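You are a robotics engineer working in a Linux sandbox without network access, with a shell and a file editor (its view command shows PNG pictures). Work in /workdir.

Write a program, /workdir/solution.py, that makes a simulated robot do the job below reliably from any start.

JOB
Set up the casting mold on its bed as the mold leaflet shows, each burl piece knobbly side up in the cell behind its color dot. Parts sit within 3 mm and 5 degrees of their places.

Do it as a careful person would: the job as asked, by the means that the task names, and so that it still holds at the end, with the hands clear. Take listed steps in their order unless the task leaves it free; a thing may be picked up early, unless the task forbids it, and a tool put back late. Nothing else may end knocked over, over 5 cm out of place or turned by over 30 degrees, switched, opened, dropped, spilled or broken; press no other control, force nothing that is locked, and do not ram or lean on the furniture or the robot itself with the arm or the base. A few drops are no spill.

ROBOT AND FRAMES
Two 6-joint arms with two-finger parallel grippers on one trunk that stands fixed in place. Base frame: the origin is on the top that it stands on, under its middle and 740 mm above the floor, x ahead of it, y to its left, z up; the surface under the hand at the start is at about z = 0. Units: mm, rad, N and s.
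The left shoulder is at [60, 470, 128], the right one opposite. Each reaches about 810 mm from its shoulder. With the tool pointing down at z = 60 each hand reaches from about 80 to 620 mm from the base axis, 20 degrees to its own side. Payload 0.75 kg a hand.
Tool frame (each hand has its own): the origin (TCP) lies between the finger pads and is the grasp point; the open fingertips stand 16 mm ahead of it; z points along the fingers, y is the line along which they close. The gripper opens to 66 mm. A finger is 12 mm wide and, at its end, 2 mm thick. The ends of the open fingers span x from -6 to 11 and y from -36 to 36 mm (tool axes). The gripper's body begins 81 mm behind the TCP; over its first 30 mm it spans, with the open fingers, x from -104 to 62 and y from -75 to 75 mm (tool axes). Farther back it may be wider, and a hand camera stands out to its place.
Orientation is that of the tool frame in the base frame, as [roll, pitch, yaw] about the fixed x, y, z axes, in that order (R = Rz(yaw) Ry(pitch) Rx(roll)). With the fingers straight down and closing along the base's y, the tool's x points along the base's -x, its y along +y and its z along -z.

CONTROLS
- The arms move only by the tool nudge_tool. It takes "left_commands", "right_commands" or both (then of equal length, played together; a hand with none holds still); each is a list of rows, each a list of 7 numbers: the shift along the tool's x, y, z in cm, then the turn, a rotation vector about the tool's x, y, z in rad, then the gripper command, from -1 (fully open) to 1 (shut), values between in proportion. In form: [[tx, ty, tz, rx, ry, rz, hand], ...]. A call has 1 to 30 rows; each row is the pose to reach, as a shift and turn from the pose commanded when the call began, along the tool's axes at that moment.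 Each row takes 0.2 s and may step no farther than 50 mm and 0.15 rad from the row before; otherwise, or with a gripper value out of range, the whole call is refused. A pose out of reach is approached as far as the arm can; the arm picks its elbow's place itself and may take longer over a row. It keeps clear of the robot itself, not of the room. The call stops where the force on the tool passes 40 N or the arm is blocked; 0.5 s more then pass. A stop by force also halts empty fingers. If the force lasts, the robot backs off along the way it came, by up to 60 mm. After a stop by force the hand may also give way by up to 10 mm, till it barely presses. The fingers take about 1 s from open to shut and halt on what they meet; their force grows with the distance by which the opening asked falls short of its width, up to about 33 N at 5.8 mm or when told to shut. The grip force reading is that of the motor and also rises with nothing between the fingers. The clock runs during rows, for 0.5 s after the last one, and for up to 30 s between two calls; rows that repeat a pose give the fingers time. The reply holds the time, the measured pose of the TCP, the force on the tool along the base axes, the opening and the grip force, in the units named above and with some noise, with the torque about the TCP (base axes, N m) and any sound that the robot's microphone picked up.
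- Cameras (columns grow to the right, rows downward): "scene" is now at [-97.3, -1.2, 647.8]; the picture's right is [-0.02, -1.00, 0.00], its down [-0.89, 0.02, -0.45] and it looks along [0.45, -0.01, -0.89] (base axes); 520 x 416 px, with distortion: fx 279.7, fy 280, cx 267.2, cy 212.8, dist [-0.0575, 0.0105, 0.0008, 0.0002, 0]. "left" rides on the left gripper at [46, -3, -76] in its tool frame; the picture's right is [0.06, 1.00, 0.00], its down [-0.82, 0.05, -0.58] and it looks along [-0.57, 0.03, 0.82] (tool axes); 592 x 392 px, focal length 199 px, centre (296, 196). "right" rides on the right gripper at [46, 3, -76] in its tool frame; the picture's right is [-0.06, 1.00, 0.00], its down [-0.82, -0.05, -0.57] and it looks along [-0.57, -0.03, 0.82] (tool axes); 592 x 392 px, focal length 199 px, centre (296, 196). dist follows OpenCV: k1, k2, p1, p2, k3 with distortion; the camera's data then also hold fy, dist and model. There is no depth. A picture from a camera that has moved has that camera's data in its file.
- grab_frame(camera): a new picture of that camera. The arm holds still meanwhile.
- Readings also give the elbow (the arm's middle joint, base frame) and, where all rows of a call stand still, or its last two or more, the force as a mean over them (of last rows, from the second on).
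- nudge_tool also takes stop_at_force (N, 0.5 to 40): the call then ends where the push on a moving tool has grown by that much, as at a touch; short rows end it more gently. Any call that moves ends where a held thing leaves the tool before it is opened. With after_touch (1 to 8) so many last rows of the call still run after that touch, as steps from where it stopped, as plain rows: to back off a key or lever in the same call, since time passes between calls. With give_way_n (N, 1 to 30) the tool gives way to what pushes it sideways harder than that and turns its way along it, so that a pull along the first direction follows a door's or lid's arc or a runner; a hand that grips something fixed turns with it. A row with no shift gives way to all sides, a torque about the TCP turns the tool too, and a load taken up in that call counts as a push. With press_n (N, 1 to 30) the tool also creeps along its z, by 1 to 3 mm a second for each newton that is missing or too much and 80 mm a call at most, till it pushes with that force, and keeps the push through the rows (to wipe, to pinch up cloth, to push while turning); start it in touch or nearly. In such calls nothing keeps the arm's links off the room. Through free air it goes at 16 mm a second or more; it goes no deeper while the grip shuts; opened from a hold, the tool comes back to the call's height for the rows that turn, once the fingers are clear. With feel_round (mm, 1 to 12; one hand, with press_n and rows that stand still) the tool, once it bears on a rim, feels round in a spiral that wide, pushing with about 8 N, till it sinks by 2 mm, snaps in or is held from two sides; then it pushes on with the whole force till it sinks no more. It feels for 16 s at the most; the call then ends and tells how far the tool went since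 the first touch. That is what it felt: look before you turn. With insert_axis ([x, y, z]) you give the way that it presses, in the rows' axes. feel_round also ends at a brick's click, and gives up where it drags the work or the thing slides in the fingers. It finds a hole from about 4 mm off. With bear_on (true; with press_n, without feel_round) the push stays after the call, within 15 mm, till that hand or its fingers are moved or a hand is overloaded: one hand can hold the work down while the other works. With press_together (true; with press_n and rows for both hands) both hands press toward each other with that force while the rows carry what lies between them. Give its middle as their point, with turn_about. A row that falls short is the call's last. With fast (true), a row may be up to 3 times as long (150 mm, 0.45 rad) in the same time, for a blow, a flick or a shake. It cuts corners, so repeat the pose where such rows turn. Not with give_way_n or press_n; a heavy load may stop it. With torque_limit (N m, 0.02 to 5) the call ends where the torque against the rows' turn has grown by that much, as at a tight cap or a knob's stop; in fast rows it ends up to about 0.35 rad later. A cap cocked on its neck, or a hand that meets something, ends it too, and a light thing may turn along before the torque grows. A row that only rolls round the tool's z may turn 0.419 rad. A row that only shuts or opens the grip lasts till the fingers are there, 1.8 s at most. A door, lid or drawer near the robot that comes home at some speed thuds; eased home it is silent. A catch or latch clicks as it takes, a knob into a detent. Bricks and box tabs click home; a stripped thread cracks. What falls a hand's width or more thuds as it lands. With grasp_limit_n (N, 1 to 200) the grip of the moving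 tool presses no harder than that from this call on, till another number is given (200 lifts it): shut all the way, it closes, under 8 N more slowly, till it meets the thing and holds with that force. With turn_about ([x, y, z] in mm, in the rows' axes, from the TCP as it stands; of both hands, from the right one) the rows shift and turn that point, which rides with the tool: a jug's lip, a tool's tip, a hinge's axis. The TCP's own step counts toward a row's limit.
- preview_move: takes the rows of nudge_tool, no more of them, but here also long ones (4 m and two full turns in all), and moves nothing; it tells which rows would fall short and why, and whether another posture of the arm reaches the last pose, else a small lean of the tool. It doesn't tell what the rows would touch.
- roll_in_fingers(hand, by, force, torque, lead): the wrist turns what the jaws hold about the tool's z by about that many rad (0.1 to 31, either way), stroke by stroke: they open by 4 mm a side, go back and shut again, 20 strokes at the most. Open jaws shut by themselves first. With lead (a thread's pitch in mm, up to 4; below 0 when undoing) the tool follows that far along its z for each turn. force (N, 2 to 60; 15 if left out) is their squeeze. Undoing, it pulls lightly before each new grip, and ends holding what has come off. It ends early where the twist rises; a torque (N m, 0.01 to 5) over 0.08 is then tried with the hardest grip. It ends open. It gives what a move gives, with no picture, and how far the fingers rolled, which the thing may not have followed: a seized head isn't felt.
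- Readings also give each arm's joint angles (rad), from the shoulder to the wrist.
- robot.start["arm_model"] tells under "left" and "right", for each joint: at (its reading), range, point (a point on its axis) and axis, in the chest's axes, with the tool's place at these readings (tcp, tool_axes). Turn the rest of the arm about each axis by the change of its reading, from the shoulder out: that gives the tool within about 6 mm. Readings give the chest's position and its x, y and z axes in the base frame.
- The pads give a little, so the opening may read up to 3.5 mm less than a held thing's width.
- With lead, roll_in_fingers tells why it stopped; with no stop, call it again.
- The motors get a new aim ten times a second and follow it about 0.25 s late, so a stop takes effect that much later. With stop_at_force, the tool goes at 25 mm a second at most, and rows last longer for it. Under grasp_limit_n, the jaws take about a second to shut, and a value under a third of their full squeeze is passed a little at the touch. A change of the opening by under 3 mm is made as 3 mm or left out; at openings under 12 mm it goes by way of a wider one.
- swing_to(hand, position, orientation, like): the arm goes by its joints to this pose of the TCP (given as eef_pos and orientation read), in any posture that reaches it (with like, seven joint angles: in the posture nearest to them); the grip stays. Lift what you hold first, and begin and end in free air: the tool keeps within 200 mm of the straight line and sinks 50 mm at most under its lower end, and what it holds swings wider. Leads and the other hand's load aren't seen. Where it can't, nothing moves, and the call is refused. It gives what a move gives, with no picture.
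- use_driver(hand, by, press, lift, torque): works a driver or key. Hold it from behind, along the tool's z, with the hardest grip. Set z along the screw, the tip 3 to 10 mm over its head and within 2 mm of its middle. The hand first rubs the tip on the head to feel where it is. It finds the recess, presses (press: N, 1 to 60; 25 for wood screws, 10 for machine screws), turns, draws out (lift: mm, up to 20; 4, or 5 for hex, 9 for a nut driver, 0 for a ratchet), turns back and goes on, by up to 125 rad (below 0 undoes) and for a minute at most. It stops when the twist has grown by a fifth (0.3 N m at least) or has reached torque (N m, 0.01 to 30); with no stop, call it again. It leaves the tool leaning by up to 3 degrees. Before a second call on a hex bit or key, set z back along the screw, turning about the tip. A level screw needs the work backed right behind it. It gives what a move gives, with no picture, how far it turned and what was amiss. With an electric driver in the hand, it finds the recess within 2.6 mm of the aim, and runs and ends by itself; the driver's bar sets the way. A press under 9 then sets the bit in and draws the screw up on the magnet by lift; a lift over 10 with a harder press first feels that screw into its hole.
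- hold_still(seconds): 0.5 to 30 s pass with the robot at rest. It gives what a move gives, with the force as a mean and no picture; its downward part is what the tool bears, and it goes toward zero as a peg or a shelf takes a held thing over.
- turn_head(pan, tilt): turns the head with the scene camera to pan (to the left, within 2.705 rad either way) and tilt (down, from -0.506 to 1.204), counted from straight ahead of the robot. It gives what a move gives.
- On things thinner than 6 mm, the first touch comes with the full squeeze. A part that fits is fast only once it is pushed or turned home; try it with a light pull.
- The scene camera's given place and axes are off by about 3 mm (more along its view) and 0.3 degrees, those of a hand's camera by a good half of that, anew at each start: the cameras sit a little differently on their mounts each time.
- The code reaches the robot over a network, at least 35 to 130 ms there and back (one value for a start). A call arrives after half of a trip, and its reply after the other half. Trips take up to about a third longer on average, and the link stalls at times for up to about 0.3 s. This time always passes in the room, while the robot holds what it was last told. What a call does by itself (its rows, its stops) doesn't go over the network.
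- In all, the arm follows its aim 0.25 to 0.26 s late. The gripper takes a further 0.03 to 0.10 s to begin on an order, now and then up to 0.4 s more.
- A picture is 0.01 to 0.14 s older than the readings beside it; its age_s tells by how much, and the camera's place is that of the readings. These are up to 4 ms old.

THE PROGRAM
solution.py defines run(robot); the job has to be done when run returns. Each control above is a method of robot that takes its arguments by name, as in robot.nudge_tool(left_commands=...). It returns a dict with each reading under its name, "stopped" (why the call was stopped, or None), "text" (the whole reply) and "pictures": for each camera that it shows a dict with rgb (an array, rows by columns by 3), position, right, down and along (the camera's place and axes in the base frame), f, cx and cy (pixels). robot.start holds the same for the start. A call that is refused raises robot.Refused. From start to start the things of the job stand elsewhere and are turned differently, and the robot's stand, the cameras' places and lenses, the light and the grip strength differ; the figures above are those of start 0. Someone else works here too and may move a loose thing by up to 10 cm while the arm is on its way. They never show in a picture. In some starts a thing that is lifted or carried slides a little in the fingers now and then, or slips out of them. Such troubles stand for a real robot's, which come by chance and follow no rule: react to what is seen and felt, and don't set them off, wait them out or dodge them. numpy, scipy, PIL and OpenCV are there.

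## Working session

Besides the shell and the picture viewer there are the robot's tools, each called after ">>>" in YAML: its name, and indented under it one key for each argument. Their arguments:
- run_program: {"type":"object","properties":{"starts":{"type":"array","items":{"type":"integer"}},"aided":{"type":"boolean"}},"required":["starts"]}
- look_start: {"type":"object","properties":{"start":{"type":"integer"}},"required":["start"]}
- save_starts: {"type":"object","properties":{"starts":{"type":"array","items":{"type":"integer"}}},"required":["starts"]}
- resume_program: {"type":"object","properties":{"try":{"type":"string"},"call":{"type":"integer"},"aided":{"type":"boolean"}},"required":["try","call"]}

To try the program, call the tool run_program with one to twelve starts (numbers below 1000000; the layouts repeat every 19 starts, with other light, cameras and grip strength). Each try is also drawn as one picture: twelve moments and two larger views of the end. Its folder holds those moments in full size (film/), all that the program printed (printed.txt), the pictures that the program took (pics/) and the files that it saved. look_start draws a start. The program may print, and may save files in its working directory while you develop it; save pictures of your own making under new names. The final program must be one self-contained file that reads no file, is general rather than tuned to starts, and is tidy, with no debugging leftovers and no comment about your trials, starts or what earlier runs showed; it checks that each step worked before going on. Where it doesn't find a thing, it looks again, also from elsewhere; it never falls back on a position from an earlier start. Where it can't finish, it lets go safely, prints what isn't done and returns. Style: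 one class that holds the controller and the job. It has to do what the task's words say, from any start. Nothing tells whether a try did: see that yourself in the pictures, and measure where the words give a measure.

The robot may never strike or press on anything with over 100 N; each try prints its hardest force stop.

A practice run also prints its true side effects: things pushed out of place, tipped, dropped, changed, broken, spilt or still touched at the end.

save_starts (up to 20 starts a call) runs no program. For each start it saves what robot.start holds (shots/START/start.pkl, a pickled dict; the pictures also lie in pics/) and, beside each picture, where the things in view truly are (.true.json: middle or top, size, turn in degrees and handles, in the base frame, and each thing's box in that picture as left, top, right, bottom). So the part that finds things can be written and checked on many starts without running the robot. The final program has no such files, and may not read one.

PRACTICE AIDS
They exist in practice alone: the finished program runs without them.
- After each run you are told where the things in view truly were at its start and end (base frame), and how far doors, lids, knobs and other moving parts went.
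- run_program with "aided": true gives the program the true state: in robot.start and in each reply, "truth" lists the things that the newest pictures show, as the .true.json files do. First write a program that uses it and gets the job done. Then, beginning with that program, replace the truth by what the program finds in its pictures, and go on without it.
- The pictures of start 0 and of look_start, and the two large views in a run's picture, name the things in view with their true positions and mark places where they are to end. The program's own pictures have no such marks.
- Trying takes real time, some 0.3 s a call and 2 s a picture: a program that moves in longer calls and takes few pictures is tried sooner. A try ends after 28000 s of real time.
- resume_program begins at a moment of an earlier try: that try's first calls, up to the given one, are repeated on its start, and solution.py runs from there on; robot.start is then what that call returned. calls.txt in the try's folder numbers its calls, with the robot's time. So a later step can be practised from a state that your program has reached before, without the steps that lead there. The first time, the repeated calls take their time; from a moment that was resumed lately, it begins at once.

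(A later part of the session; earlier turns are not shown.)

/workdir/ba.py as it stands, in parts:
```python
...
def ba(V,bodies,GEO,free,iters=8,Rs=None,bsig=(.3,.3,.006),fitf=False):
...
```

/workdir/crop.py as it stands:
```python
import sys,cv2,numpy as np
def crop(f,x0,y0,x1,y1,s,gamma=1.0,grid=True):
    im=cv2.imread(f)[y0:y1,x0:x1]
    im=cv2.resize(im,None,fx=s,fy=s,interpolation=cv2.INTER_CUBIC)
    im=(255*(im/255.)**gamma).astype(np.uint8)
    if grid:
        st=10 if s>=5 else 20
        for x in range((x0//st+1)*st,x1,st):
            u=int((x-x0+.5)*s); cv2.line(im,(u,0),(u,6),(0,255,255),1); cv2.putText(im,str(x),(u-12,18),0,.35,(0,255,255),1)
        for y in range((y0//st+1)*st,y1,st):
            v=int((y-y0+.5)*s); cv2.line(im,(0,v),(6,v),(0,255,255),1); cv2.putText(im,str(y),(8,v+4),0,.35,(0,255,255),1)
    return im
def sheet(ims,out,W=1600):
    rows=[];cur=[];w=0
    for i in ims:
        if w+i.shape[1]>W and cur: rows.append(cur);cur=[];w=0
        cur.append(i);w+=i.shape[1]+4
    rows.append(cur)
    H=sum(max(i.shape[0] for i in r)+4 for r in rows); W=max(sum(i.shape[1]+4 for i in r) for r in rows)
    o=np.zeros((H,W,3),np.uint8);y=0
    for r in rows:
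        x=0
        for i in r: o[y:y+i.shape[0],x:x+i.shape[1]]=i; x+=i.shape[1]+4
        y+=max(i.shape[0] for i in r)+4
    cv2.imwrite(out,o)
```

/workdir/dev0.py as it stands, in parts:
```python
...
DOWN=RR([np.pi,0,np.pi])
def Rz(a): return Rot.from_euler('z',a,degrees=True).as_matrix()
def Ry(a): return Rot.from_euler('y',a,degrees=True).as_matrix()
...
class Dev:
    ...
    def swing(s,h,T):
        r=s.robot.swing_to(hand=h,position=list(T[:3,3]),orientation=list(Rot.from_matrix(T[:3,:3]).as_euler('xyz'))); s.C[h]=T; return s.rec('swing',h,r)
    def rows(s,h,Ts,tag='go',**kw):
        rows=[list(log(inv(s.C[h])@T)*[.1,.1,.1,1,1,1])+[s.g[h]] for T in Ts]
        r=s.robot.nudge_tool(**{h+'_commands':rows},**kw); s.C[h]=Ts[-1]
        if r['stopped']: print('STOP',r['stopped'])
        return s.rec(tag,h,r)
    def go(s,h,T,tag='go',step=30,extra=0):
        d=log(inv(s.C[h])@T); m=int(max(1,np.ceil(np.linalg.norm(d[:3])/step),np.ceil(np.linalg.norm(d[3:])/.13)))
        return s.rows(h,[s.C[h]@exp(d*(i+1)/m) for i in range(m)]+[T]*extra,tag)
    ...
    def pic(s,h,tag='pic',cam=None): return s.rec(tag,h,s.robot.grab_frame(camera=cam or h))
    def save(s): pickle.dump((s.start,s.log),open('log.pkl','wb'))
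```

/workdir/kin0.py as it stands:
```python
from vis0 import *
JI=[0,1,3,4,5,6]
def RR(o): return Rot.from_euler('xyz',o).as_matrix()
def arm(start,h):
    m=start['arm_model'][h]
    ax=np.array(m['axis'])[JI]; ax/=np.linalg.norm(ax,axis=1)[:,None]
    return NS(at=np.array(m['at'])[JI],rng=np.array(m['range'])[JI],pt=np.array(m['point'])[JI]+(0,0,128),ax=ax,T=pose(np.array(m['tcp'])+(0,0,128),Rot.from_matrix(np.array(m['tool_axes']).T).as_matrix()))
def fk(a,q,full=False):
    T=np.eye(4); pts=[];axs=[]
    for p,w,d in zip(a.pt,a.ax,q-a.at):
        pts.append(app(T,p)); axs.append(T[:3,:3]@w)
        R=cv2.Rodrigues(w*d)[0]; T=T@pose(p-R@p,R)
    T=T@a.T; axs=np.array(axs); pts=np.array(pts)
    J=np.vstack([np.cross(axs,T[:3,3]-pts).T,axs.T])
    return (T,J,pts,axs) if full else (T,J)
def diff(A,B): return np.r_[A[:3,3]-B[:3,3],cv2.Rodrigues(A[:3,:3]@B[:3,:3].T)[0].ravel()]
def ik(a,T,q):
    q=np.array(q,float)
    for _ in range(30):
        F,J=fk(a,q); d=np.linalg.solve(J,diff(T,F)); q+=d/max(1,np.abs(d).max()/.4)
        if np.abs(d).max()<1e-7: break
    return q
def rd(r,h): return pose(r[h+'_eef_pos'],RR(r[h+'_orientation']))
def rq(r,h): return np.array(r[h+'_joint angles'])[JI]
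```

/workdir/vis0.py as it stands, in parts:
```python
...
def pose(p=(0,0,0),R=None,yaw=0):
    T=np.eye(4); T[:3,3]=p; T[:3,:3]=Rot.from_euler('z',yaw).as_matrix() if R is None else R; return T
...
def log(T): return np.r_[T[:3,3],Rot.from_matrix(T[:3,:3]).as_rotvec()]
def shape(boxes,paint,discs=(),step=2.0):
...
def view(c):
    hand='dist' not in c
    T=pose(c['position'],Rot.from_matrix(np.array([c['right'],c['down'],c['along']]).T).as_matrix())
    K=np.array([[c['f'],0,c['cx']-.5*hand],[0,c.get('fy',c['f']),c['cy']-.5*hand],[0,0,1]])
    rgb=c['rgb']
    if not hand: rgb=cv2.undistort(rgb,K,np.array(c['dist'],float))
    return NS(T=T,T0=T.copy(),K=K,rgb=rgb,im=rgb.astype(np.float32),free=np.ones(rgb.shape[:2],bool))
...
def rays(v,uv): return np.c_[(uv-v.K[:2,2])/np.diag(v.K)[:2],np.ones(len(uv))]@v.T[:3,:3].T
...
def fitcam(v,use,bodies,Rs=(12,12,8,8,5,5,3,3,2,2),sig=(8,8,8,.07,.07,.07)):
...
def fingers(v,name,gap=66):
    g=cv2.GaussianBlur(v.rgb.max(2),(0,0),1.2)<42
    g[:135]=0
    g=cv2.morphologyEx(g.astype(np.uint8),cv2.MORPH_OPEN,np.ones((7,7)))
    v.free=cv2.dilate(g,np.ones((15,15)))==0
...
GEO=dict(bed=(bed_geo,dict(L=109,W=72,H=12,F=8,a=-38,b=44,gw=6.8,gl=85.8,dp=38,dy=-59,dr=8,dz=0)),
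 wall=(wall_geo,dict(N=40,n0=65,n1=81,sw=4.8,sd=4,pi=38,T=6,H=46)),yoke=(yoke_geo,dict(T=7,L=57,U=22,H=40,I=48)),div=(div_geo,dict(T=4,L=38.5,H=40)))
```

View /workdir/tmp/a.png

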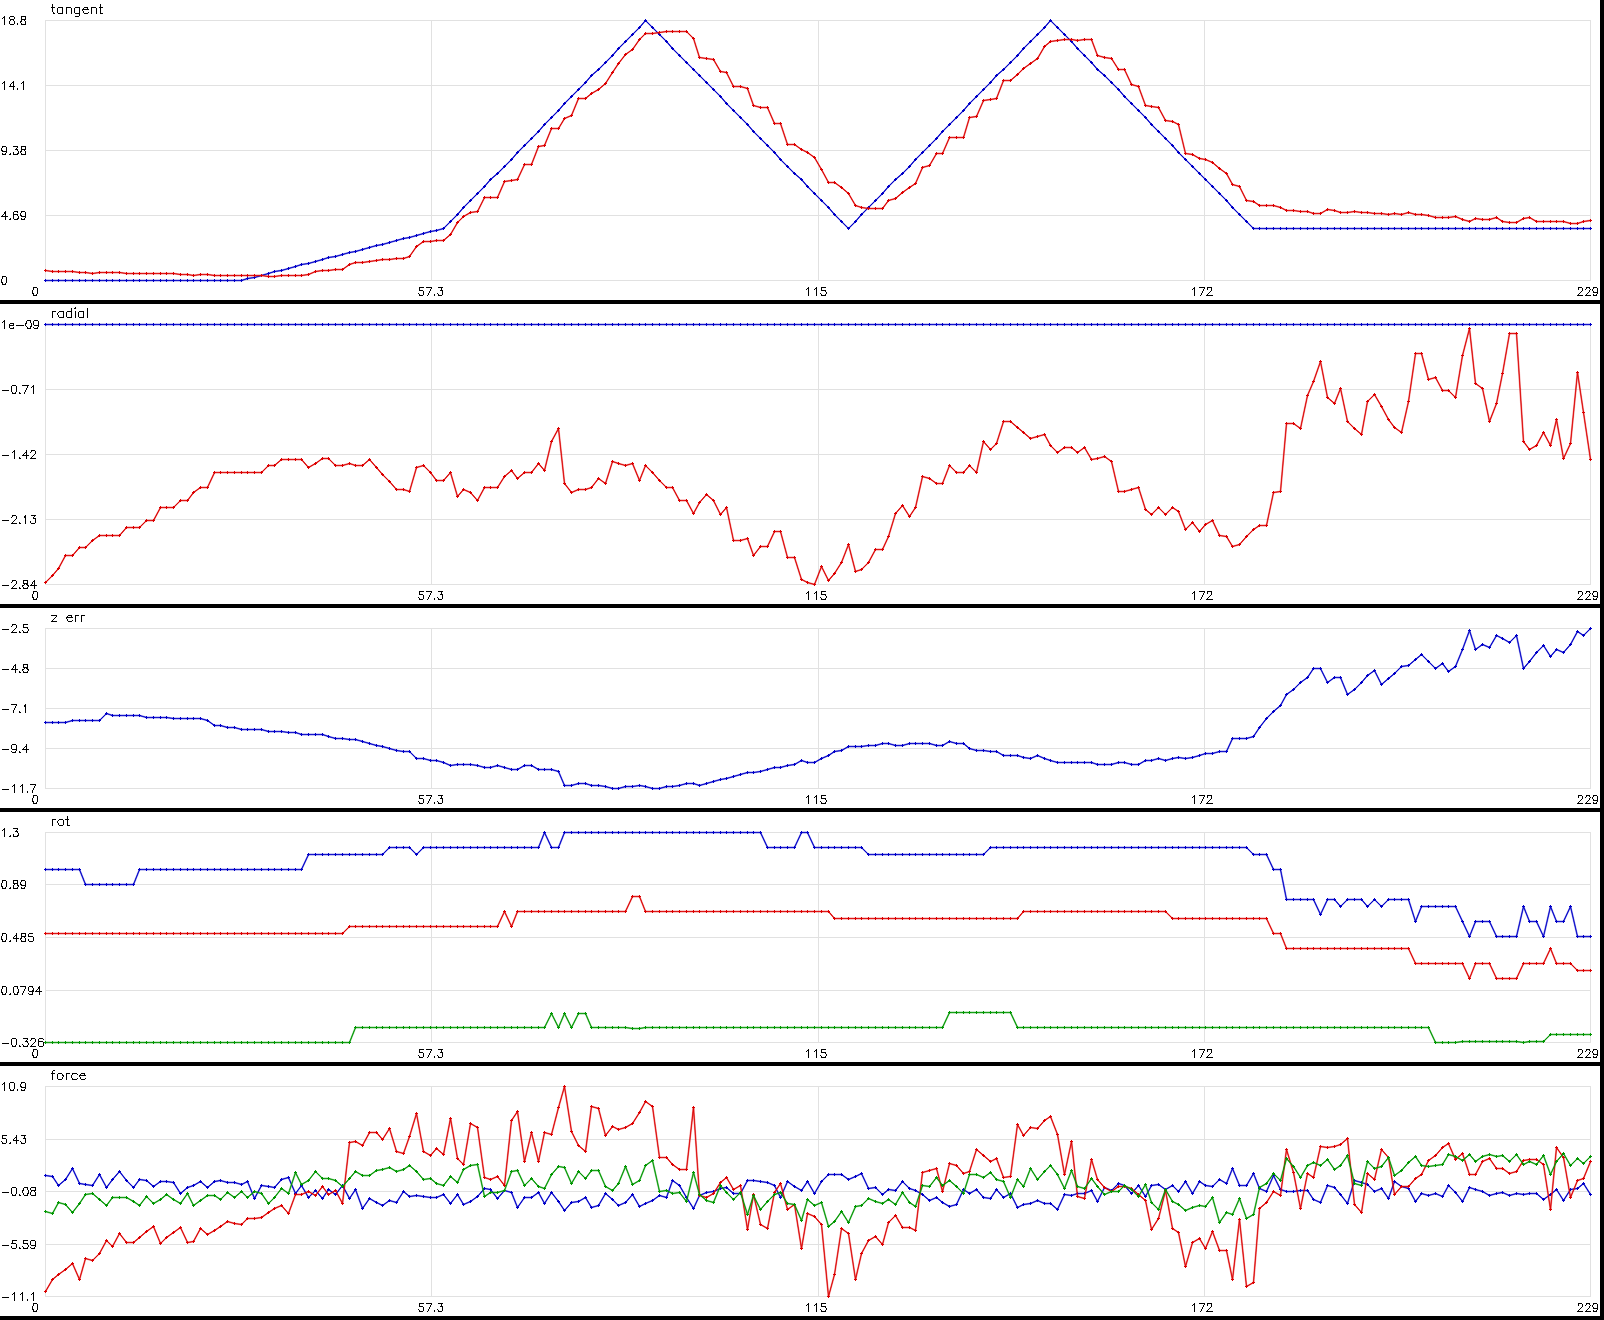

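```bash
cd /workdir
cat > t5.py <<'EOF'
from ba import *
from dev0 import *
import json,sys
rad=np.radians
GEO['bed'][1].update(L=110,W=72.5,H=13,F=7.6,a=-38.5,b=43.5,gw=6.5,gl=85.5,dy=-59.5,dz=.3)
GEO['wall'][1].update(N=40,n0=65.4,n1=80.6,sw=4.5,sd=4,H=45); GEO['yoke'][1].update(U=22,H=39); GEO['div'][1].update(H=39)
S={k:shape(*f(p)) for k,(f,p) in GEO.items()}
def truth(s):
    out=[]
    for t in json.load(open(f'shots/{s}/pics/000_scene.true.json'))['things']:
        k={'slotted side wall':'wall','red clamp yoke':'yoke','white mold divider':'div'}.get(t['name'])
        if k: out.append(NS(kind=k,shape=S[k],T=pose(t['centre'][:2]+[t['foot_top_z'][0]],yaw=rad(t['yaw']))))
    return out
def rough_bed(v):
    im=v.im; m=((im[...,0]>170)&(im[...,1]>110)&(im[...,1]<im[...,0]*.8)&(im[...,2]<im[...,0]*.55)).astype(np.uint8)
    n,l,st,c=cv2.connectedComponentsWithStats(m); d=rays(v,c[1:]); P=v.T[:3,3]+d*((13-v.T[2,3])/d[:,2:])
    ok=(np.abs(P[:,1])<130)&(st[1:,4]>8)&(P[:,0]<330)
    return P[ok][0]+(59.5,0,-13)
if __name__=='__main__':
  for s in (0,7,4):
    st,L=pickle.load(open(f'runs/005_start{s}/log.pkl','rb'))
    v=view([e for e in L if e['tag']=='scene'][0]['r']['pictures']['scene']); v.name='scene'
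    bed=NS(kind='bed',shape=S['bed'],T=pose(rough_bed(v),yaw=rad(-90))); bodies=[bed]+truth(s)
    if s==7: bodies.pop(1)
    ba([v,v],bodies,GEO,{},5,Rs=[6,4,3,2,2]); print(bed.T[:3,3],log(bed.T)[5]*57.3)
    V=[v]
    for h in ('left','right'):
        last=None
        for i,e in enumerate(L):
            if e['tag']!='pic' or e['h']!=h: continue
            v=view(e['r']['pictures'][h]); v.name=h; fingers(v,h); v.e=e; v.prev=L[i-1]; v.e={k:x for k,x in e.items() if k!='r'}
            best=None
            for tr in range(1 if last is not None else 14):
                x=last if last is not None else np.random.randn(6)*[3,3,3,.04,.04,.04]
                v.T=pose(v.T0[:3,3]+x[:3],Rot.from_rotvec(x[3:]).as_matrix()@v.T0[:3,:3])
                r=fitcam(v,bodies,bodies,Rs=(14,10,8,5,3,2,2) if last is None else (8,5,3,2,2))
                if best is None or r[0]>best[0][0]: best=(r,v.T.copy())
            v.T=best[1]; last=diff(v.T,v.T0); V.append(v)
            print(s,h,best[0][0],best[0][1],last*[1,1,1,57.3,57.3,57.3]) if best[0][0]<.7*best[0][1] else 0
    pickle.dump((V,bodies),open(f'tmp/v{s}.pkl','wb'))
EOF
time python3 t5.py | grep -v '^[0-9] [0-9]* 0\.'
```

```text
Traceback (most recent call last):
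  File "/workdir/t5.py", line 23, in <module>
    bed=NS(kind='bed',shape=S['bed'],T=pose(rough_bed(v),yaw=rad(-90))); bodies=[bed]+truth(s)
                                            ~~~~~~~~~^^^
  File "/workdir/t5.py", line 18, in rough_bed
    return P[ok][0]+(59.5,0,-13)
           ~~~~~^^^
IndexError: index 0 is out of bounds for axis 0 with size 0

real	0m0.636s
user	0m0.592s
sys	0m0.116s
```

```bash
cd /workdir; python3 - <<'EOF'
s=open('t5.py').read()
s=s.replace("(im[...,0]>170)&(im[...,1]>110)&(im[...,1]<im[...,0]*.8)&(im[...,2]<im[...,0]*.55)","(im[...,0]>120)&(im[...,1]>im[...,0]*.55)&(im[...,1]<im[...,0]*.85)&(im[...,2]<im[...,0]*.55)").replace("(P[:,0]<330)","(P[:,0]<330)&(P[:,0]>170)&(st[1:,4]<60)")
open('t5.py','w').write(s)
EOF
time python3 t5.py | grep -v '^[0-9] [0-9]* 0\.'
```

```text
[307.66  49.98   0.  ] -90.08578166126115
0 left 355 541 [-6.22 -8.83 -3.97 -1.31 -1.75  2.68]
0 left 626 931 [-4.79 -8.21 -4.91 -1.59 -2.15  2.2 ]
0 right 367 568 [-6.15  4.58 -2.38  0.5  -2.18  2.76]
[307.92 -49.55   0.  ] -89.99054916640634
7 left 487 709 [-3.26 -4.91 -6.91  1.17 -3.44 -1.43]
7 right 483 762 [-1.71 -3.69  4.7   1.52  1.91  0.53]
[257.75   0.48   0.  ] -90.05824529022853
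4 left 226 529 [ 2.08 -0.94  0.8  -0.65  1.78  1.71]
4 left 675 1119 [ 1.33  1.16  0.03 -0.92  2.28  2.15]
4 left 656 996 [-2.52  3.21 -2.66 -1.39  1.86  2.46]
4 left 384 605 [-1.23  3.51 -2.69 -1.35  2.04  2.5 ]
4 left 571 817 [-1.85  3.16 -2.65 -1.26  2.1   2.33]
4 left 395 719 [-0.36  1.85 -0.34 -1.29  2.    2.4 ]
4 left 274 520 [ 0.4   1.4   1.41 -1.31  1.5   1.84]
4 left 739 1230 [ 3.67  2.78  0.52 -1.36  1.91  2.14]
4 left 737 1138 [ 3.44  4.05 -1.01 -0.96  1.74  2.24]
4 left 869 1283 [ 3.79  4.94  0.68 -1.35  1.44  1.51]
4 left 479 813 [ 3.34  1.8   0.28 -1.26  1.54  2.7 ]
4 right 347 500 [ 2.56 -0.63  2.63  0.49  1.67 -1.03]
4 right 212 326 [ 3.03 -1.01  3.04  0.43  1.47 -0.65]
4 right 227 369 [ 1.54 -2.43  2.    1.09  1.3  -1.24]
4 right 351 522 [ 2.1  -1.9   2.17  0.65  1.62 -1.35]
4 right 528 777 [ 2.59 -2.79  1.75  0.73  1.73 -1.07]
4 right 493 724 [ 3.14 -2.51  1.93  0.74  1.7  -1.37]
4 right 491 740 [ 1.98 -2.01  1.48  0.55  1.54 -0.85]
4 right 441 754 [ 2.47 -2.16  2.42  0.64  1.78 -1.12]
real	1m4.252s
user	1m3.943s
sys	0m1.037s
```

```bash
cd /workdir; cat > t6.py <<'EOF'
from t5 import *
import copy
for s in (0,7,4):
    V,bodies=pickle.load(open(f'tmp/v{s}.pkl','rb'))
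    G=copy.deepcopy(GEO)
    ba(V,bodies,G,{k:list(p) for k,(f,p) in G.items()},5,Rs=[3,3,2,2,2],fitf=True)
    pickle.dump((V,bodies),open(f'tmp/w{s}.pkl','wb'))
EOF
time python3 t6.py | grep -v '^[0-3] '
cat > t7.py <<'EOF'
from dev0 import *
import sys
def mount(h): return exp(np.r_[46,-3 if h=='left' else 3,-76,np.radians([-28.12,-26.45,83.6] if h=='left' else [-26.9,-28.53,90.15])])
for s in (0,7,4):
    st,L=pickle.load(open(f'runs/005_start{s}/log.pkl','rb'))
    V,bodies=pickle.load(open(f'tmp/w{s}.pkl','rb'))
    for h in ('left','right'):
        a=arm(st,h); vs=[v for v in V if v.name==h]
        M=np.mean([log(inv(rd(v.e['last'],h))@v.T0) for v in vs],0); print(s,h,M*[1,1,1,57.3,57.3,57.3]); M=exp(M)
        A=[];y=[];B=[]
        for v in vs:
            T=v.T0@inv(M); Tt=v.T@inv(M); q=ik(a,T,rq(v.e['last'],h)); F,J=fk(a,q); qc=ik(a,v.e['C'],q)
            R=T[:3,:3]; Z=np.zeros((3,3))
            A.append(np.c_[J,np.block([[R,Z],[Z,R]]),np.eye(6)]); y.append(diff(Tt,T)); B.append((ik(a,Tt,q)-q,qc-q))
        w=np.array([1,1,1,300,300,300]); A=(np.array(A)*w[:,None]).reshape(-1,18); Y=(np.array(y)*w).ravel()
        for name,sg in (('off',[.03]*6+[1.5]*3+[.003]*3+[1e-6]*6),('off+base',[.03]*6+[1.5]*3+[.003]*3+[3]*3+[.01]*3)):
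            x=np.linalg.solve(A.T@A/.3**2+np.diag(1/np.array(sg)**2),A.T@Y/.3**2)
            r=((Y-A@x).reshape(-1,6)/w)
            print('  ',name,'q',np.degrees(x[:6]),'mount',x[6:9],np.degrees(x[9:12]),'res',r.std(0)*[1,1,1,57.3,57.3,57.3])
        rj=np.array([np.linalg.solve(A.reshape(-1,6,18)[i][:,:6]/w[:,None],r[i]) for i in range(len(r))])
        print('   joint res mrad',rj.std(0)*1e3,'corr with lag',np.array([np.corrcoef(rj[:,j],np.array(B)[:,1,j])[0,1] for j in range(6)]))
        if s==0: print(np.c_[r*[1,1,1,57.3,57.3,57.3],np.array(B)[:,1]*1e3].round(1))
EOF
python3 t7.py
```

```text
4 22293 0.115 [-0.23 -0.28 -0.   -0.  ] 199.21171675519687 198.69127230709768
bed L=110.04(0.05) W=72.65(0.04) H=13.05(0.07) F=7.70(0.07) a=-38.57(0.04) b=43.36(0.04) gw=6.43(0.03) gl=85.51(0.05) dp=37.98(0.02) dy=-59.45(0.03) dr=7.97(0.01) dz=0.37(0.05)
wall N=39.75(0.07) n0=65.40(0.08) n1=80.80(0.11) sw=4.55(0.07) sd=3.96(0.05) pi=38.00(0.06) T=5.99(0.02) H=44.66(0.06)
yoke T=6.83(0.02) L=56.54(0.04) U=21.92(0.07) H=38.67(0.06) I=48.22(0.07)
div T=4.19(0.02) L=38.32(0.05) H=37.77(0.06)
4 18603 0.108 [-0.17 -0.13  0.    0.01] 198.47421529733967 198.70250926520396
bed L=109.64(0.05) W=72.34(0.04) H=13.05(0.07) F=7.54(0.08) a=-38.59(0.04) b=43.12(0.04) gw=6.46(0.03) gl=85.27(0.05) dp=37.66(0.03) dy=-59.29(0.03) dr=7.89(0.01) dz=0.81(0.09)
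wall N=39.91(0.13) n0=65.69(0.09) n1=80.82(0.20) sw=4.54(0.11) sd=3.77(0.08) pi=38.13(0.09) T=5.95(0.02) H=44.64(0.09)
yoke T=6.74(0.01) L=56.70(0.04) U=21.80(0.06) H=38.87(0.05) I=48.00(0.07)
div T=3.13(0.04) L=38.99(0.05) H=37.11(0.09)
4 19889 0.112 [-0.18 -0.16  0.   -0.  ] 198.52713684049144 198.9754264499844
bed L=110.19(0.05) W=72.82(0.04) H=12.97(0.06) F=7.35(0.07) a=-38.77(0.03) b=43.25(0.04) gw=6.51(0.02) gl=85.66(0.04) dp=37.94(0.03) dy=-59.67(0.04) dr=7.96(0.01) dz=0.60(0.08)
wall N=39.94(0.05) n0=65.50(0.04) n1=80.48(0.06) sw=4.40(0.03) sd=3.97(0.03) pi=37.98(0.03) T=6.00(0.01) H=44.83(0.04)
yoke T=6.74(0.01) L=56.63(0.04) U=22.12(0.06) H=39.03(0.06) I=47.77(0.06)
div T=4.05(0.02) L=38.69(0.09) H=37.57(0.06)
0 left [ 46.12  -3.04 -76.35 -28.09 -26.43  83.56]
   off q [ 1.16 -0.59  0.81 -0.98 -2.5   3.39] mount [-0.63 -0.13  4.07] [-0.07  0.01 -0.03] res [0.5  0.92 0.44 0.08 0.1  0.04]
   off+base q [ 0.32  0.11  0.01 -1.08 -2.39  2.45] mount [-0.46 -0.43  1.26] [-0.08  0.04 -0.02] res [0.24 0.18 0.2  0.04 0.06 0.03]
   joint res mrad [ 0.74 16.33 32.74  1.24 16.34  1.62] corr with lag [ 0.16 -0.54 -0.81 -0.13 -0.85 -0.24]
[[ -0.2   0.2   0.1   0.   -0.   -0.    2.7  -6.7  -1.1   0.3  -3.4  -1.9]
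 [ -0.1   0.2   0.2   0.    0.    0.    2.9 -25.1 -11.5  -2.2   4.7   1.2]
 [ -0.1   0.2   0.2  -0.   -0.   -0.    2.9 -18.5   4.9   0.2 -12.    4.6]
 [ -0.4  -0.4   0.2  -0.   -0.1  -0.1   2.8 -31.2   2.3   1.   -1.6   2.4]
 [ -0.3   0.1   0.1  -0.   -0.    0.    2.4  -8.4 -15.5  -1.5   1.5   2.6]
 [  0.4  -0.3  -0.1   0.    0.1  -0.    2.6 -33.    2.2   2.4  -2.6   1.8]
 [ -0.2  -0.1  -0.1  -0.   -0.1   0.    4.4  -7.5 -17.9   1.7   0.7   7.7]
 [  0.1  -0.1   0.   -0.    0.    0.    5.4 -39.8   7.9  -5.5  -1.3  11.9]
 [  0.1   0.   -0.   -0.    0.    0.    0.6  -8.1 -14.4   1.1   0.3   6.2]
 [  0.1   0.   -0.4   0.1   0.   -0.    2.8 -13.   -6.4   0.5  -2.5   6.1]
 [  0.    0.   -0.2   0.    0.    0.    3.8 -39.4   3.   -1.1  -8.1   4.8]
 [ -0.1   0.2  -0.1  -0.    0.    0.    4.9 -44.7  15.5  -0.8  -6.8   6.2]
 [  0.    0.1   0.1  -0.   -0.   -0.    0.4 -18.7   1.9   4.7  -7.   -0.1]
 [  0.5  -0.    0.3  -0.    0.   -0.   -0.3  11.6 -56.   -1.1  27.3   0.2]
 [ -0.3  -0.   -0.1  -0.   -0.1   0.    2.4 -35.4   4.3  -1.2  -4.9  -1. ]
 [  0.3  -0.1  -0.3   0.    0.1   0.1   3.5  -8.3 -12.6  -0.4   2.1   1.8]]
0 right [ 46.14   2.4  -76.22 -26.91 -28.53  90.17]
   off q [ 1.24  0.    0.33 -1.85 -1.88 -1.45] mount [ 0.03 -0.6   0.69] [ 0.08 -0.09 -0.01] res [0.6  0.42 0.24 0.12 0.09 0.07]
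   off+base q [ 0.46  0.32  0.12 -1.55 -1.49 -2.18] mount [-0.02 -0.48 -1.34] [ 0.06 -0.06 -0.02] res [0.21 0.15 0.17 0.04 0.07 0.03]
   joint res mrad [0.72 1.21 2.23 1.27 1.41 0.89] corr with lag [-0.34 -0.02 -0.1  -0.47 -0.19 -0.11]
[[   0.1    0.     0.1    0.     0.     0.     0.8  -26.3  -21.5    1.1   10.    -1.2]
 [  -0.2   -0.1   -0.     0.     0.     0.    21.   -27.2    0.    -4.4  143.5   20.2]
 [   0.2   -0.2    0.3   -0.    -0.    -0.    19.7  -31.6   -0.   -23.6  147.5   41.2]
 [  -0.     0.1   -0.1    0.    -0.    -0.    35.7  138.  -413.3  -40.6  360.8   91. ]
 [  -0.1    0.2    0.1    0.     0.     0.    19.5  105.1 -356.3    8.6  358.2  -16.9]
 [  -0.2    0.1   -0.4   -0.    -0.    -0.    23.9  226.  -534.   -10.9  417.6   93.9]
 [   0.5   -0.1   -0.2    0.1    0.2   -0.    34.1   82.9 -321.4  -35.   326.6   93.9]
 [   0.     0.2    0.1   -0.1   -0.1    0.    12.3  -36.5   -0.    14.5  158.1   -1.5]
 [  -0.4   -0.     0.     0.    -0.     0.1   14.7  188.2 -501.4    4.9  413.4  -16.5]
 [  -0.    -0.2   -0.2   -0.     0.    -0.    10.7  358.8 -800.     5.4  556.2  -41.7]
 [  -0.1   -0.1   -0.1    0.     0.     0.    18.5  193.5 -513.8   -4.4  415.6   12. ]
 [   0.     0.2   -0.1    0.     0.    -0.1   19.6  362.8 -800.     9.1  549.6   82.4]
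 [  -0.1    0.3    0.    -0.     0.    -0.    17.3  224.4 -576.8    1.5  453.4  -15.2]
 [  -0.2   -0.2    0.3   -0.1   -0.    -0.    27.7  139.3 -416.5  -13.3  385.5   -0.1]
 [   0.2    0.1   -0.1    0.    -0.    -0.    14.9   52.4 -259.8    1.2  325.    19.8]
 [   0.2   -0.     0.2    0.    -0.1    0.    13.1  315.3 -724.9    2.7  529.1  -23.5]]
7 left [ 46.    -2.33 -76.37 -28.03 -26.48  83.67]
   off q [ 1.48  0.53 -0.43 -3.45 -0.45 -0.01] mount [-1.17 -0.78  1.93] [-0.05 -0.06  0.  ] res [0.45 0.38 0.42 0.06 0.09 0.04]
   off+base q [ 1.04  0.39 -0.5  -3.2  -0.26 -0.54] mount [-1.17 -0.74  0.92] [-0.05 -0.04  0.01] res [0.27 0.33 0.36 0.04 0.07 0.02]
   joint res mrad [ 0.85 12.99 26.22  1.08 13.48  1.67] corr with lag [-0.3   0.01  0.43 -0.26  0.2   0.16]
7 right [ 45.99   3.07 -76.06 -26.84 -28.56  90.24]
   off q [-0.66 -0.82  0.29  2.45  0.27 -0.7 ] mount [1.42 0.72 3.35] [-0.24  0.08 -0.01] res [0.67 0.82 0.43 0.09 0.11 0.12]
   off+base q [-0.51 -0.26 -0.65  1.93  0.84 -1.19] mount [ 1.24  1.11 -0.72] [-0.21  0.09 -0.01] res [0.23 0.23 0.44 0.08 0.1  0.05]
   joint res mrad [0.87 1.48 3.39 2.05 2.99 1.63] corr with lag [-0.15 -0.06 -0.11 -0.29 -0.06 -0.06]
4 left [ 46.22  -3.31 -76.47 -28.08 -26.49  83.69]
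   off q [-0.79 -0.79  0.94  2.17 -0.37  1.41] mount [-0.53 -0.69  2.87] [ 0.07 -0.03 -0.01] res [0.51 0.45 0.39 0.06 0.08 0.03]
   off+base q [-0.67 -0.21  0.31  2.13 -0.38  1.44] mount [-0.4  -0.99  0.11] [ 0.05 -0.02 -0.01] res [0.29 0.2  0.14 0.06 0.09 0.03]
   joint res mrad [ 1.05  5.26 10.08  1.42  5.61  1.5 ] corr with lag [-0.1   0.01  0.09  0.22 -0.01 -0.03]
4 right [ 46.25   2.13 -76.32 -26.89 -28.58  90.27]
   off q [-0.52 -0.13  0.2   1.52  0.07  0.41] mount [-1.   -0.26 -1.28] [0.07 0.18 0.  ] res [0.17 0.18 0.16 0.06 0.06 0.03]
   off+base q [-0.45 -0.13  0.16  1.6   0.23  0.32] mount [-1.03 -0.23 -1.98] [0.06 0.18 0.  ] res [0.13 0.18 0.17 0.05 0.06 0.03]
   joint res mrad [0.6  2.22 4.46 1.17 2.9  0.91] corr with lag [-0.2   0.26  0.24 -0.22  0.33 -0.41]
real	0m38.977s
user	0m42.624s
sys	0m1.492s
```

```bash
cd /workdir
cat > solution.py <<'EOF'
import sys; sys.path.insert(0,'/workdir')
from dev0 import *
def run(robot):
    d=Dev(robot)
    park={'left':pose((250,330,250),DOWN),'right':pose((250,-330,250),DOWN)}
    for h in park: d.swing(h,park[h])
    ERR={'left':np.r_[-1.5,-7,-3,np.radians([-1.4,-2,1.8])],'right':np.r_[-1.5,2,-2,np.radians([.55,-2.1,3.5])]}
    def true(h,p,R,n=3):
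        e=ERR[h]; T=pose(np.array(p)-e[:3],Rot.from_rotvec(-e[3:]).as_matrix()@R); d.go(h,T)
        for k in range(n):
            x=diff(T,rd(d.r,h)); d.go(h,pose(d.C[h][:3,3]+x[:3],Rot.from_rotvec(x[3:]).as_matrix()@d.C[h][:3,:3]))
    def grip(h,g):
        d.g[h]=g; r=d.rows(h,[d.C[h]]*2); print(g,r[h+'_finger_gap'],r[h+'_gripper_force'],r['time'])
    def show(h,p,yaw,z,g=-1):
        R=Rz(yaw)@DOWN
        true(h,p+(130,),R,0); grip(h,g); true(h,p+(z+45,),R,1); d.pic(h,'above'); true(h,p+(z,),R); d.pic(h,'around'); grip(h,1); d.pic(h,'shut')
        true(h,p+(z+60,),R,1); d.pic(h,'held'); print(d.r['text'] if z==44 else '', [t for t in d.log[-1]['r']['truth'] if t['centre'][2]>40])
        true(h,p+(z+15,),R,0); true(h,p+(z-1,),R,2); grip(h,g); true(h,p+(140,),R,0)
    # finger outlines
    h='left'
    true(h,(200,400,120),Rz(-60)@DOWN,0)
    for g in (1,.5,0,-.5,-1): grip(h,g); d.pic(h,'fingers')
    show('left',(214,269),-102,44); show('left',(349,245),-35,40)
    true('left',(250,130,130),Rz(-90)@DOWN,0); d.pic('left','side','scene')
    true('right',(250,-200,170),Rz(90)@Ry(-35)@DOWN,0); d.pic('right','side')
    true('left',(250,130,130),DOWN,0); d.pic('right','side')
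    d.go('left',park['left'])
    true('right',(200,-183,140),Rz(29)@DOWN,0)
    show('right',(200,-183),29,43,0); show('right',(423,-270),34,36)
    true('right',(380,-300,60),Rz(34)@Ry(-20)@DOWN,1); d.pic('right','burl')
    true('right',(400,-230,60),Rz(-56)@Ry(-20)@DOWN,1); d.pic('right','burl')
    d.go('right',park['right'])
    d.save()
EOF
```

```text
(no output)
```

>>> run_program:
  starts: [0]
  aided: true

```text
start 0: the program ran to its end; ended at 112 s after 112 calls; force stops 2, the hardest at 42 N; side effects: none; picture: runs/007_start0/film.png
truly, at the start (base frame, mm): slotted side wall middle [106.0, 113.0, 23.0], turned -127.0 degrees; red clamp yoke middle [501.0, 302.0, 20.0], turned 134.0 degrees; slotted side wall middle [214.0, 269.0, 23.0], turned -102.0 degrees; red clamp yoke middle [349.0, 245.0, 20.0], turned -125.0 degrees; white mold divider middle [179.0, -144.0, 25.0], turned -61.0 degrees; white mold divider middle [200.0, -183.0, 25.0], turned -61.0 degrees; white mold divider middle [221.0, -222.0, 25.0], turned -61.0 degrees; white mold divider middle [242.0, -260.0, 25.0], turned -61.0 degrees; blue burl piece middle [429.0, -136.0, 17.0], turned -101.0 degrees; orange burl piece middle [423.0, -270.0, 17.0], turned -146.0 degrees; purple burl piece middle [417.0, 51.0, 17.0], turned -141.0 degrees; divider holder middle [211.0, -202.0, 8.0], turned -61.0 degrees; mold leaflet middle [593.0, -26.0, 133.0], turned -90.0 degrees
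truly, at the end (base frame, mm): slotted side wall middle [106.0, 113.0, 23.0], turned -127.0 degrees; red clamp yoke middle [501.0, 302.0, 20.0], turned 134.0 degrees; slotted side wall middle [231.0, 275.0, 6.0], turned -101.0 degrees; red clamp yoke middle [351.0, 249.0, 20.0], turned -125.0 degrees; white mold divider middle [178.0, -143.0, 25.0], turned -61.0 degrees; white mold divider middle [202.0, -180.0, 25.0], turned -61.0 degrees; white mold divider middle [221.0, -220.0, 25.0], turned -61.0 degrees; white mold divider middle [242.0, -258.0, 25.0], turned -61.0 degrees; blue burl piece middle [429.0, -136.0, 17.0], turned -101.0 degrees; orange burl piece middle [425.0, -268.0, 17.0], turned -146.0 degrees; purple burl piece middle [417.0, 51.0, 17.0], turned -141.0 degrees; divider holder middle [210.0, -201.0, 8.0], turned -61.0 degrees; white oil strainer middle [303.0, 540.0, 21.0], turned -90.0 degrees; red exhaust valve middle [303.0, 585.0, 17.0], turned -90.0 degrees; small steel washer middle [245.0, 605.0, 21.0], turned -90.0 degrees; flat middle plate middle [414.0, 575.0, 15.0], turned -90.0 degrees
1 0.0 26.0 7.4
0.5 15.8 0.0 8.7
0 33.0 0.0 10.0
-0.5 48.8 0.0 11.5
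-1 66.0 0.0 13.0
-1 66.0 0.1 15.9
1 11.2 33.1 23.2
STOP stopped in row 1 (left hand): the held thing left the tool; the commanded pose is now the measured one
time: 25.4
left_eef_pos: [213.8, 278.3, 103.3]
left_orientation: [-3.088, -0.028, 1.328]
left_wrist_force: [-0.7, 0.1, -0.2]
left_moment: [0.04, 0.02, 0.03]
left_finger_gap: 0.0
left_gripper_force: 26.1
left_joint angles: [0.887, -0.236, 0.0, 2.258, 0.01, 1.18, -0.932]
left_elbow: [51.9, 479.0, 434.1]
right_eef_pos: [249.3, -329.5, 245.5]
right_orientation: [-3.131, -0.012, 3.14]
right_wrist_force: [-1.0, -1.0, -0.6]
right_moment: [-0.07, 0.01, -0.01]
right_finger_gap: 66.0
right_gripper_force: 0.0
right_joint angles: [0.641, -0.394, 0.0, 1.908, -0.002, 1.646, 0.642]
right_elbow: [12.0, -505.9, 428.0]
left joints allow a turn about the tool's z of: [2.094, -3.84]
chest position: [-0.2, -0.0, 128.0]
chest axes: [[1.0, 0.0, 0.0], [0.0, 1.0, 0.0], [0.0, 0.0, 1.0]]
head pan, tilt: [-0.019, 1.105]
stopped in row 1 (left hand): the held thing left the tool; the commanded pose is now the measured one []
-1 66.0 0.1 31.1
-1 66.0 0.0 35.7
1 12.9 32.5 42.9
 [{'name': 'red clamp yoke', 'centre': [351.0, 247.0, 79.0], 'size': [14.0, 114.0, 40.0], 'yaw': -125.0, 'tilt': 1, 'foot_top_z': [58.0, 99.0]}]
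STOP stopped in row 1 (left hand): the force on the tool passed its limit at 40 N (the readings are from after the stop); the commanded pose is now the measured one
-1 65.7 0.0 50.5
0 33.0 0.0 68.0
1 6.9 32.5 75.2
 [{'name': 'white mold divider', 'centre': [200.0, -180.0, 85.0], 'size': [8.0, 77.0, 40.0], 'yaw': -61.0, 'tilt': 1, 'foot_top_z': [65.0, 106.0]}]
STOP stopped in row 1 (right hand): the force on the tool passed its limit at 42 N (the readings are from after the stop); the commanded pose is now the measured one
0 33.0 0.1 82.1
-1 65.7 0.0 87.1
1 56.8 32.8 94.0
 [{'name': 'orange burl piece', 'centre': [427.0, -268.0, 84.0], 'size': [25.0, 58.0, 33.0], 'yaw': -146.0, 'tilt': 1, 'foot_top_z': [67.0, 101.0]}, {'name': 'mold leaflet', 'centre': [593.0, -26.0, 133.0], 'size': [420.0, 193.0, 265.0], 'yaw': -90.0, 'tilt': 0, 'foot_top_z': [0.0, 265.0]}]
-1 66.0 0.0 101.0
```

```bash
cd /workdir; cat > t8.py <<'EOF'
from dev0 import *
from crop import sheet
st,L=pickle.load(open('runs/007_start0/log.pkl','rb'))
ims=[]
for i,e in enumerate(L):
    h=e['h'];r=e['r']
    if 'time' in r and (20<r['time']<28 or 42<r['time']<51 or 77<r['time']<83): print(i,r['time'],e['C'][:3,3],r[h+'_eef_pos'],r[h+'_wrist_force'],r[h+'_finger_gap'],bool(r['stopped']))
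    for n,c in r['pictures'].items():
        im=c['rgb'][...,::-1].copy(); cv2.putText(im,f"{i} {e['tag']}",(3,14),0,.5,(0,255,255)); ims.append(im)
print(len(ims))
sheet([ims[i] for i in (0,2,6,7,8,12,13,14,15)],'tmp/a.png',1800)
sheet([ims[i] for i in (16,17,18,19,21,22,23,24,25)],'tmp/b.png',1800)
EOF
python3 t8.py
```

```text
20 20.4 [216.1 275.7  48.1] [215.4, 276.2, 45.9] [1.9, -3.0, 0.4] 66.0 False
21 21.3 [216.2 275.5  49.2] [214.8, 276.5, 45.4] [4.2, -6.2, -0.8] 66.0 False
23 23.2 [216.2 275.5  49.2] [215.0, 277.3, 45.2] [2.0, -3.7, 0.0] 11.2 False
25 24.3 [215.5 276.  107. ] [212.0, 281.4, 98.5] [0.1, -0.2, -5.4] 12.2 False
26 25.4 [219.  270.6 115.5] [213.8, 278.3, 103.3] [-0.7, 0.1, -0.2] 0.0 True
28 26.5 [215.5 276.   62. ] [210.8, 283.2, 54.1] [0.5, -1.8, 3.7] 0.0 False
29 27.3 [215.5 276.   46. ] [210.4, 283.5, 37.8] [0.5, -2.1, 3.5] 0.0 False
44 42.9 [361.7 241.5  68.4] [351.2, 251.3, 44.3] [0.2, -1.3, -0.4] 12.9 False
46 44.0 [350.5 252.  103. ] [341.7, 261.2, 77.1] [0.3, 0.8, -5.0] 12.9 False
47 44.8 [359.3 242.8 128.9] [351.1, 251.4, 102.2] [0.0, -1.1, -5.8] 12.9 False
49 46.1 [350.5 252.   58. ] [344.6, 258.9, 45.9] [1.4, -1.8, 5.2] 12.9 False
50 46.9 [350.5 252.   42. ] [349.3, 256.2, 43.6] [-3.1, 3.3, 33.8] 12.9 False
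51 47.7 [351.7 247.8  40.4] [350.2, 255.6, 43.6] [-8.9, 9.0, 35.0] 12.9 False
52 48.9 [352.  244.2  38.8] [351.5, 253.7, 43.2] [2.0, -2.1, 3.2] 12.9 True
53 50.5 [352.  244.2  38.8] [351.0, 254.2, 43.3] [-1.1, 1.0, -1.1] 65.7 False
76 77.1 [ 203.5 -181.6  119.1] [201.6, -184.9, 104.8] [0.2, 0.5, -5.7] 6.9 False
78 78.2 [ 201.5 -185.    60. ] [201.6, -184.4, 58.7] [0.0, 0.5, 3.8] 6.9 False
79 79.0 [ 201.5 -185.    44. ] [203.9, -180.4, 53.9] [-2.2, -3.8, 33.7] 6.9 False
80 79.9 [ 199.1 -189.6   34.1] [203.8, -180.6, 52.8] [-2.4, -3.1, -0.3] 6.9 True
81 80.7 [ 196.8 -194.    25.3] [204.1, -180.5, 52.6] [0.9, -1.2, 14.6] 6.9 False
82 82.1 [ 196.8 -194.    25.3] [203.2, -181.5, 48.0] [0.1, 1.2, 1.6] 33.0 False
26
```

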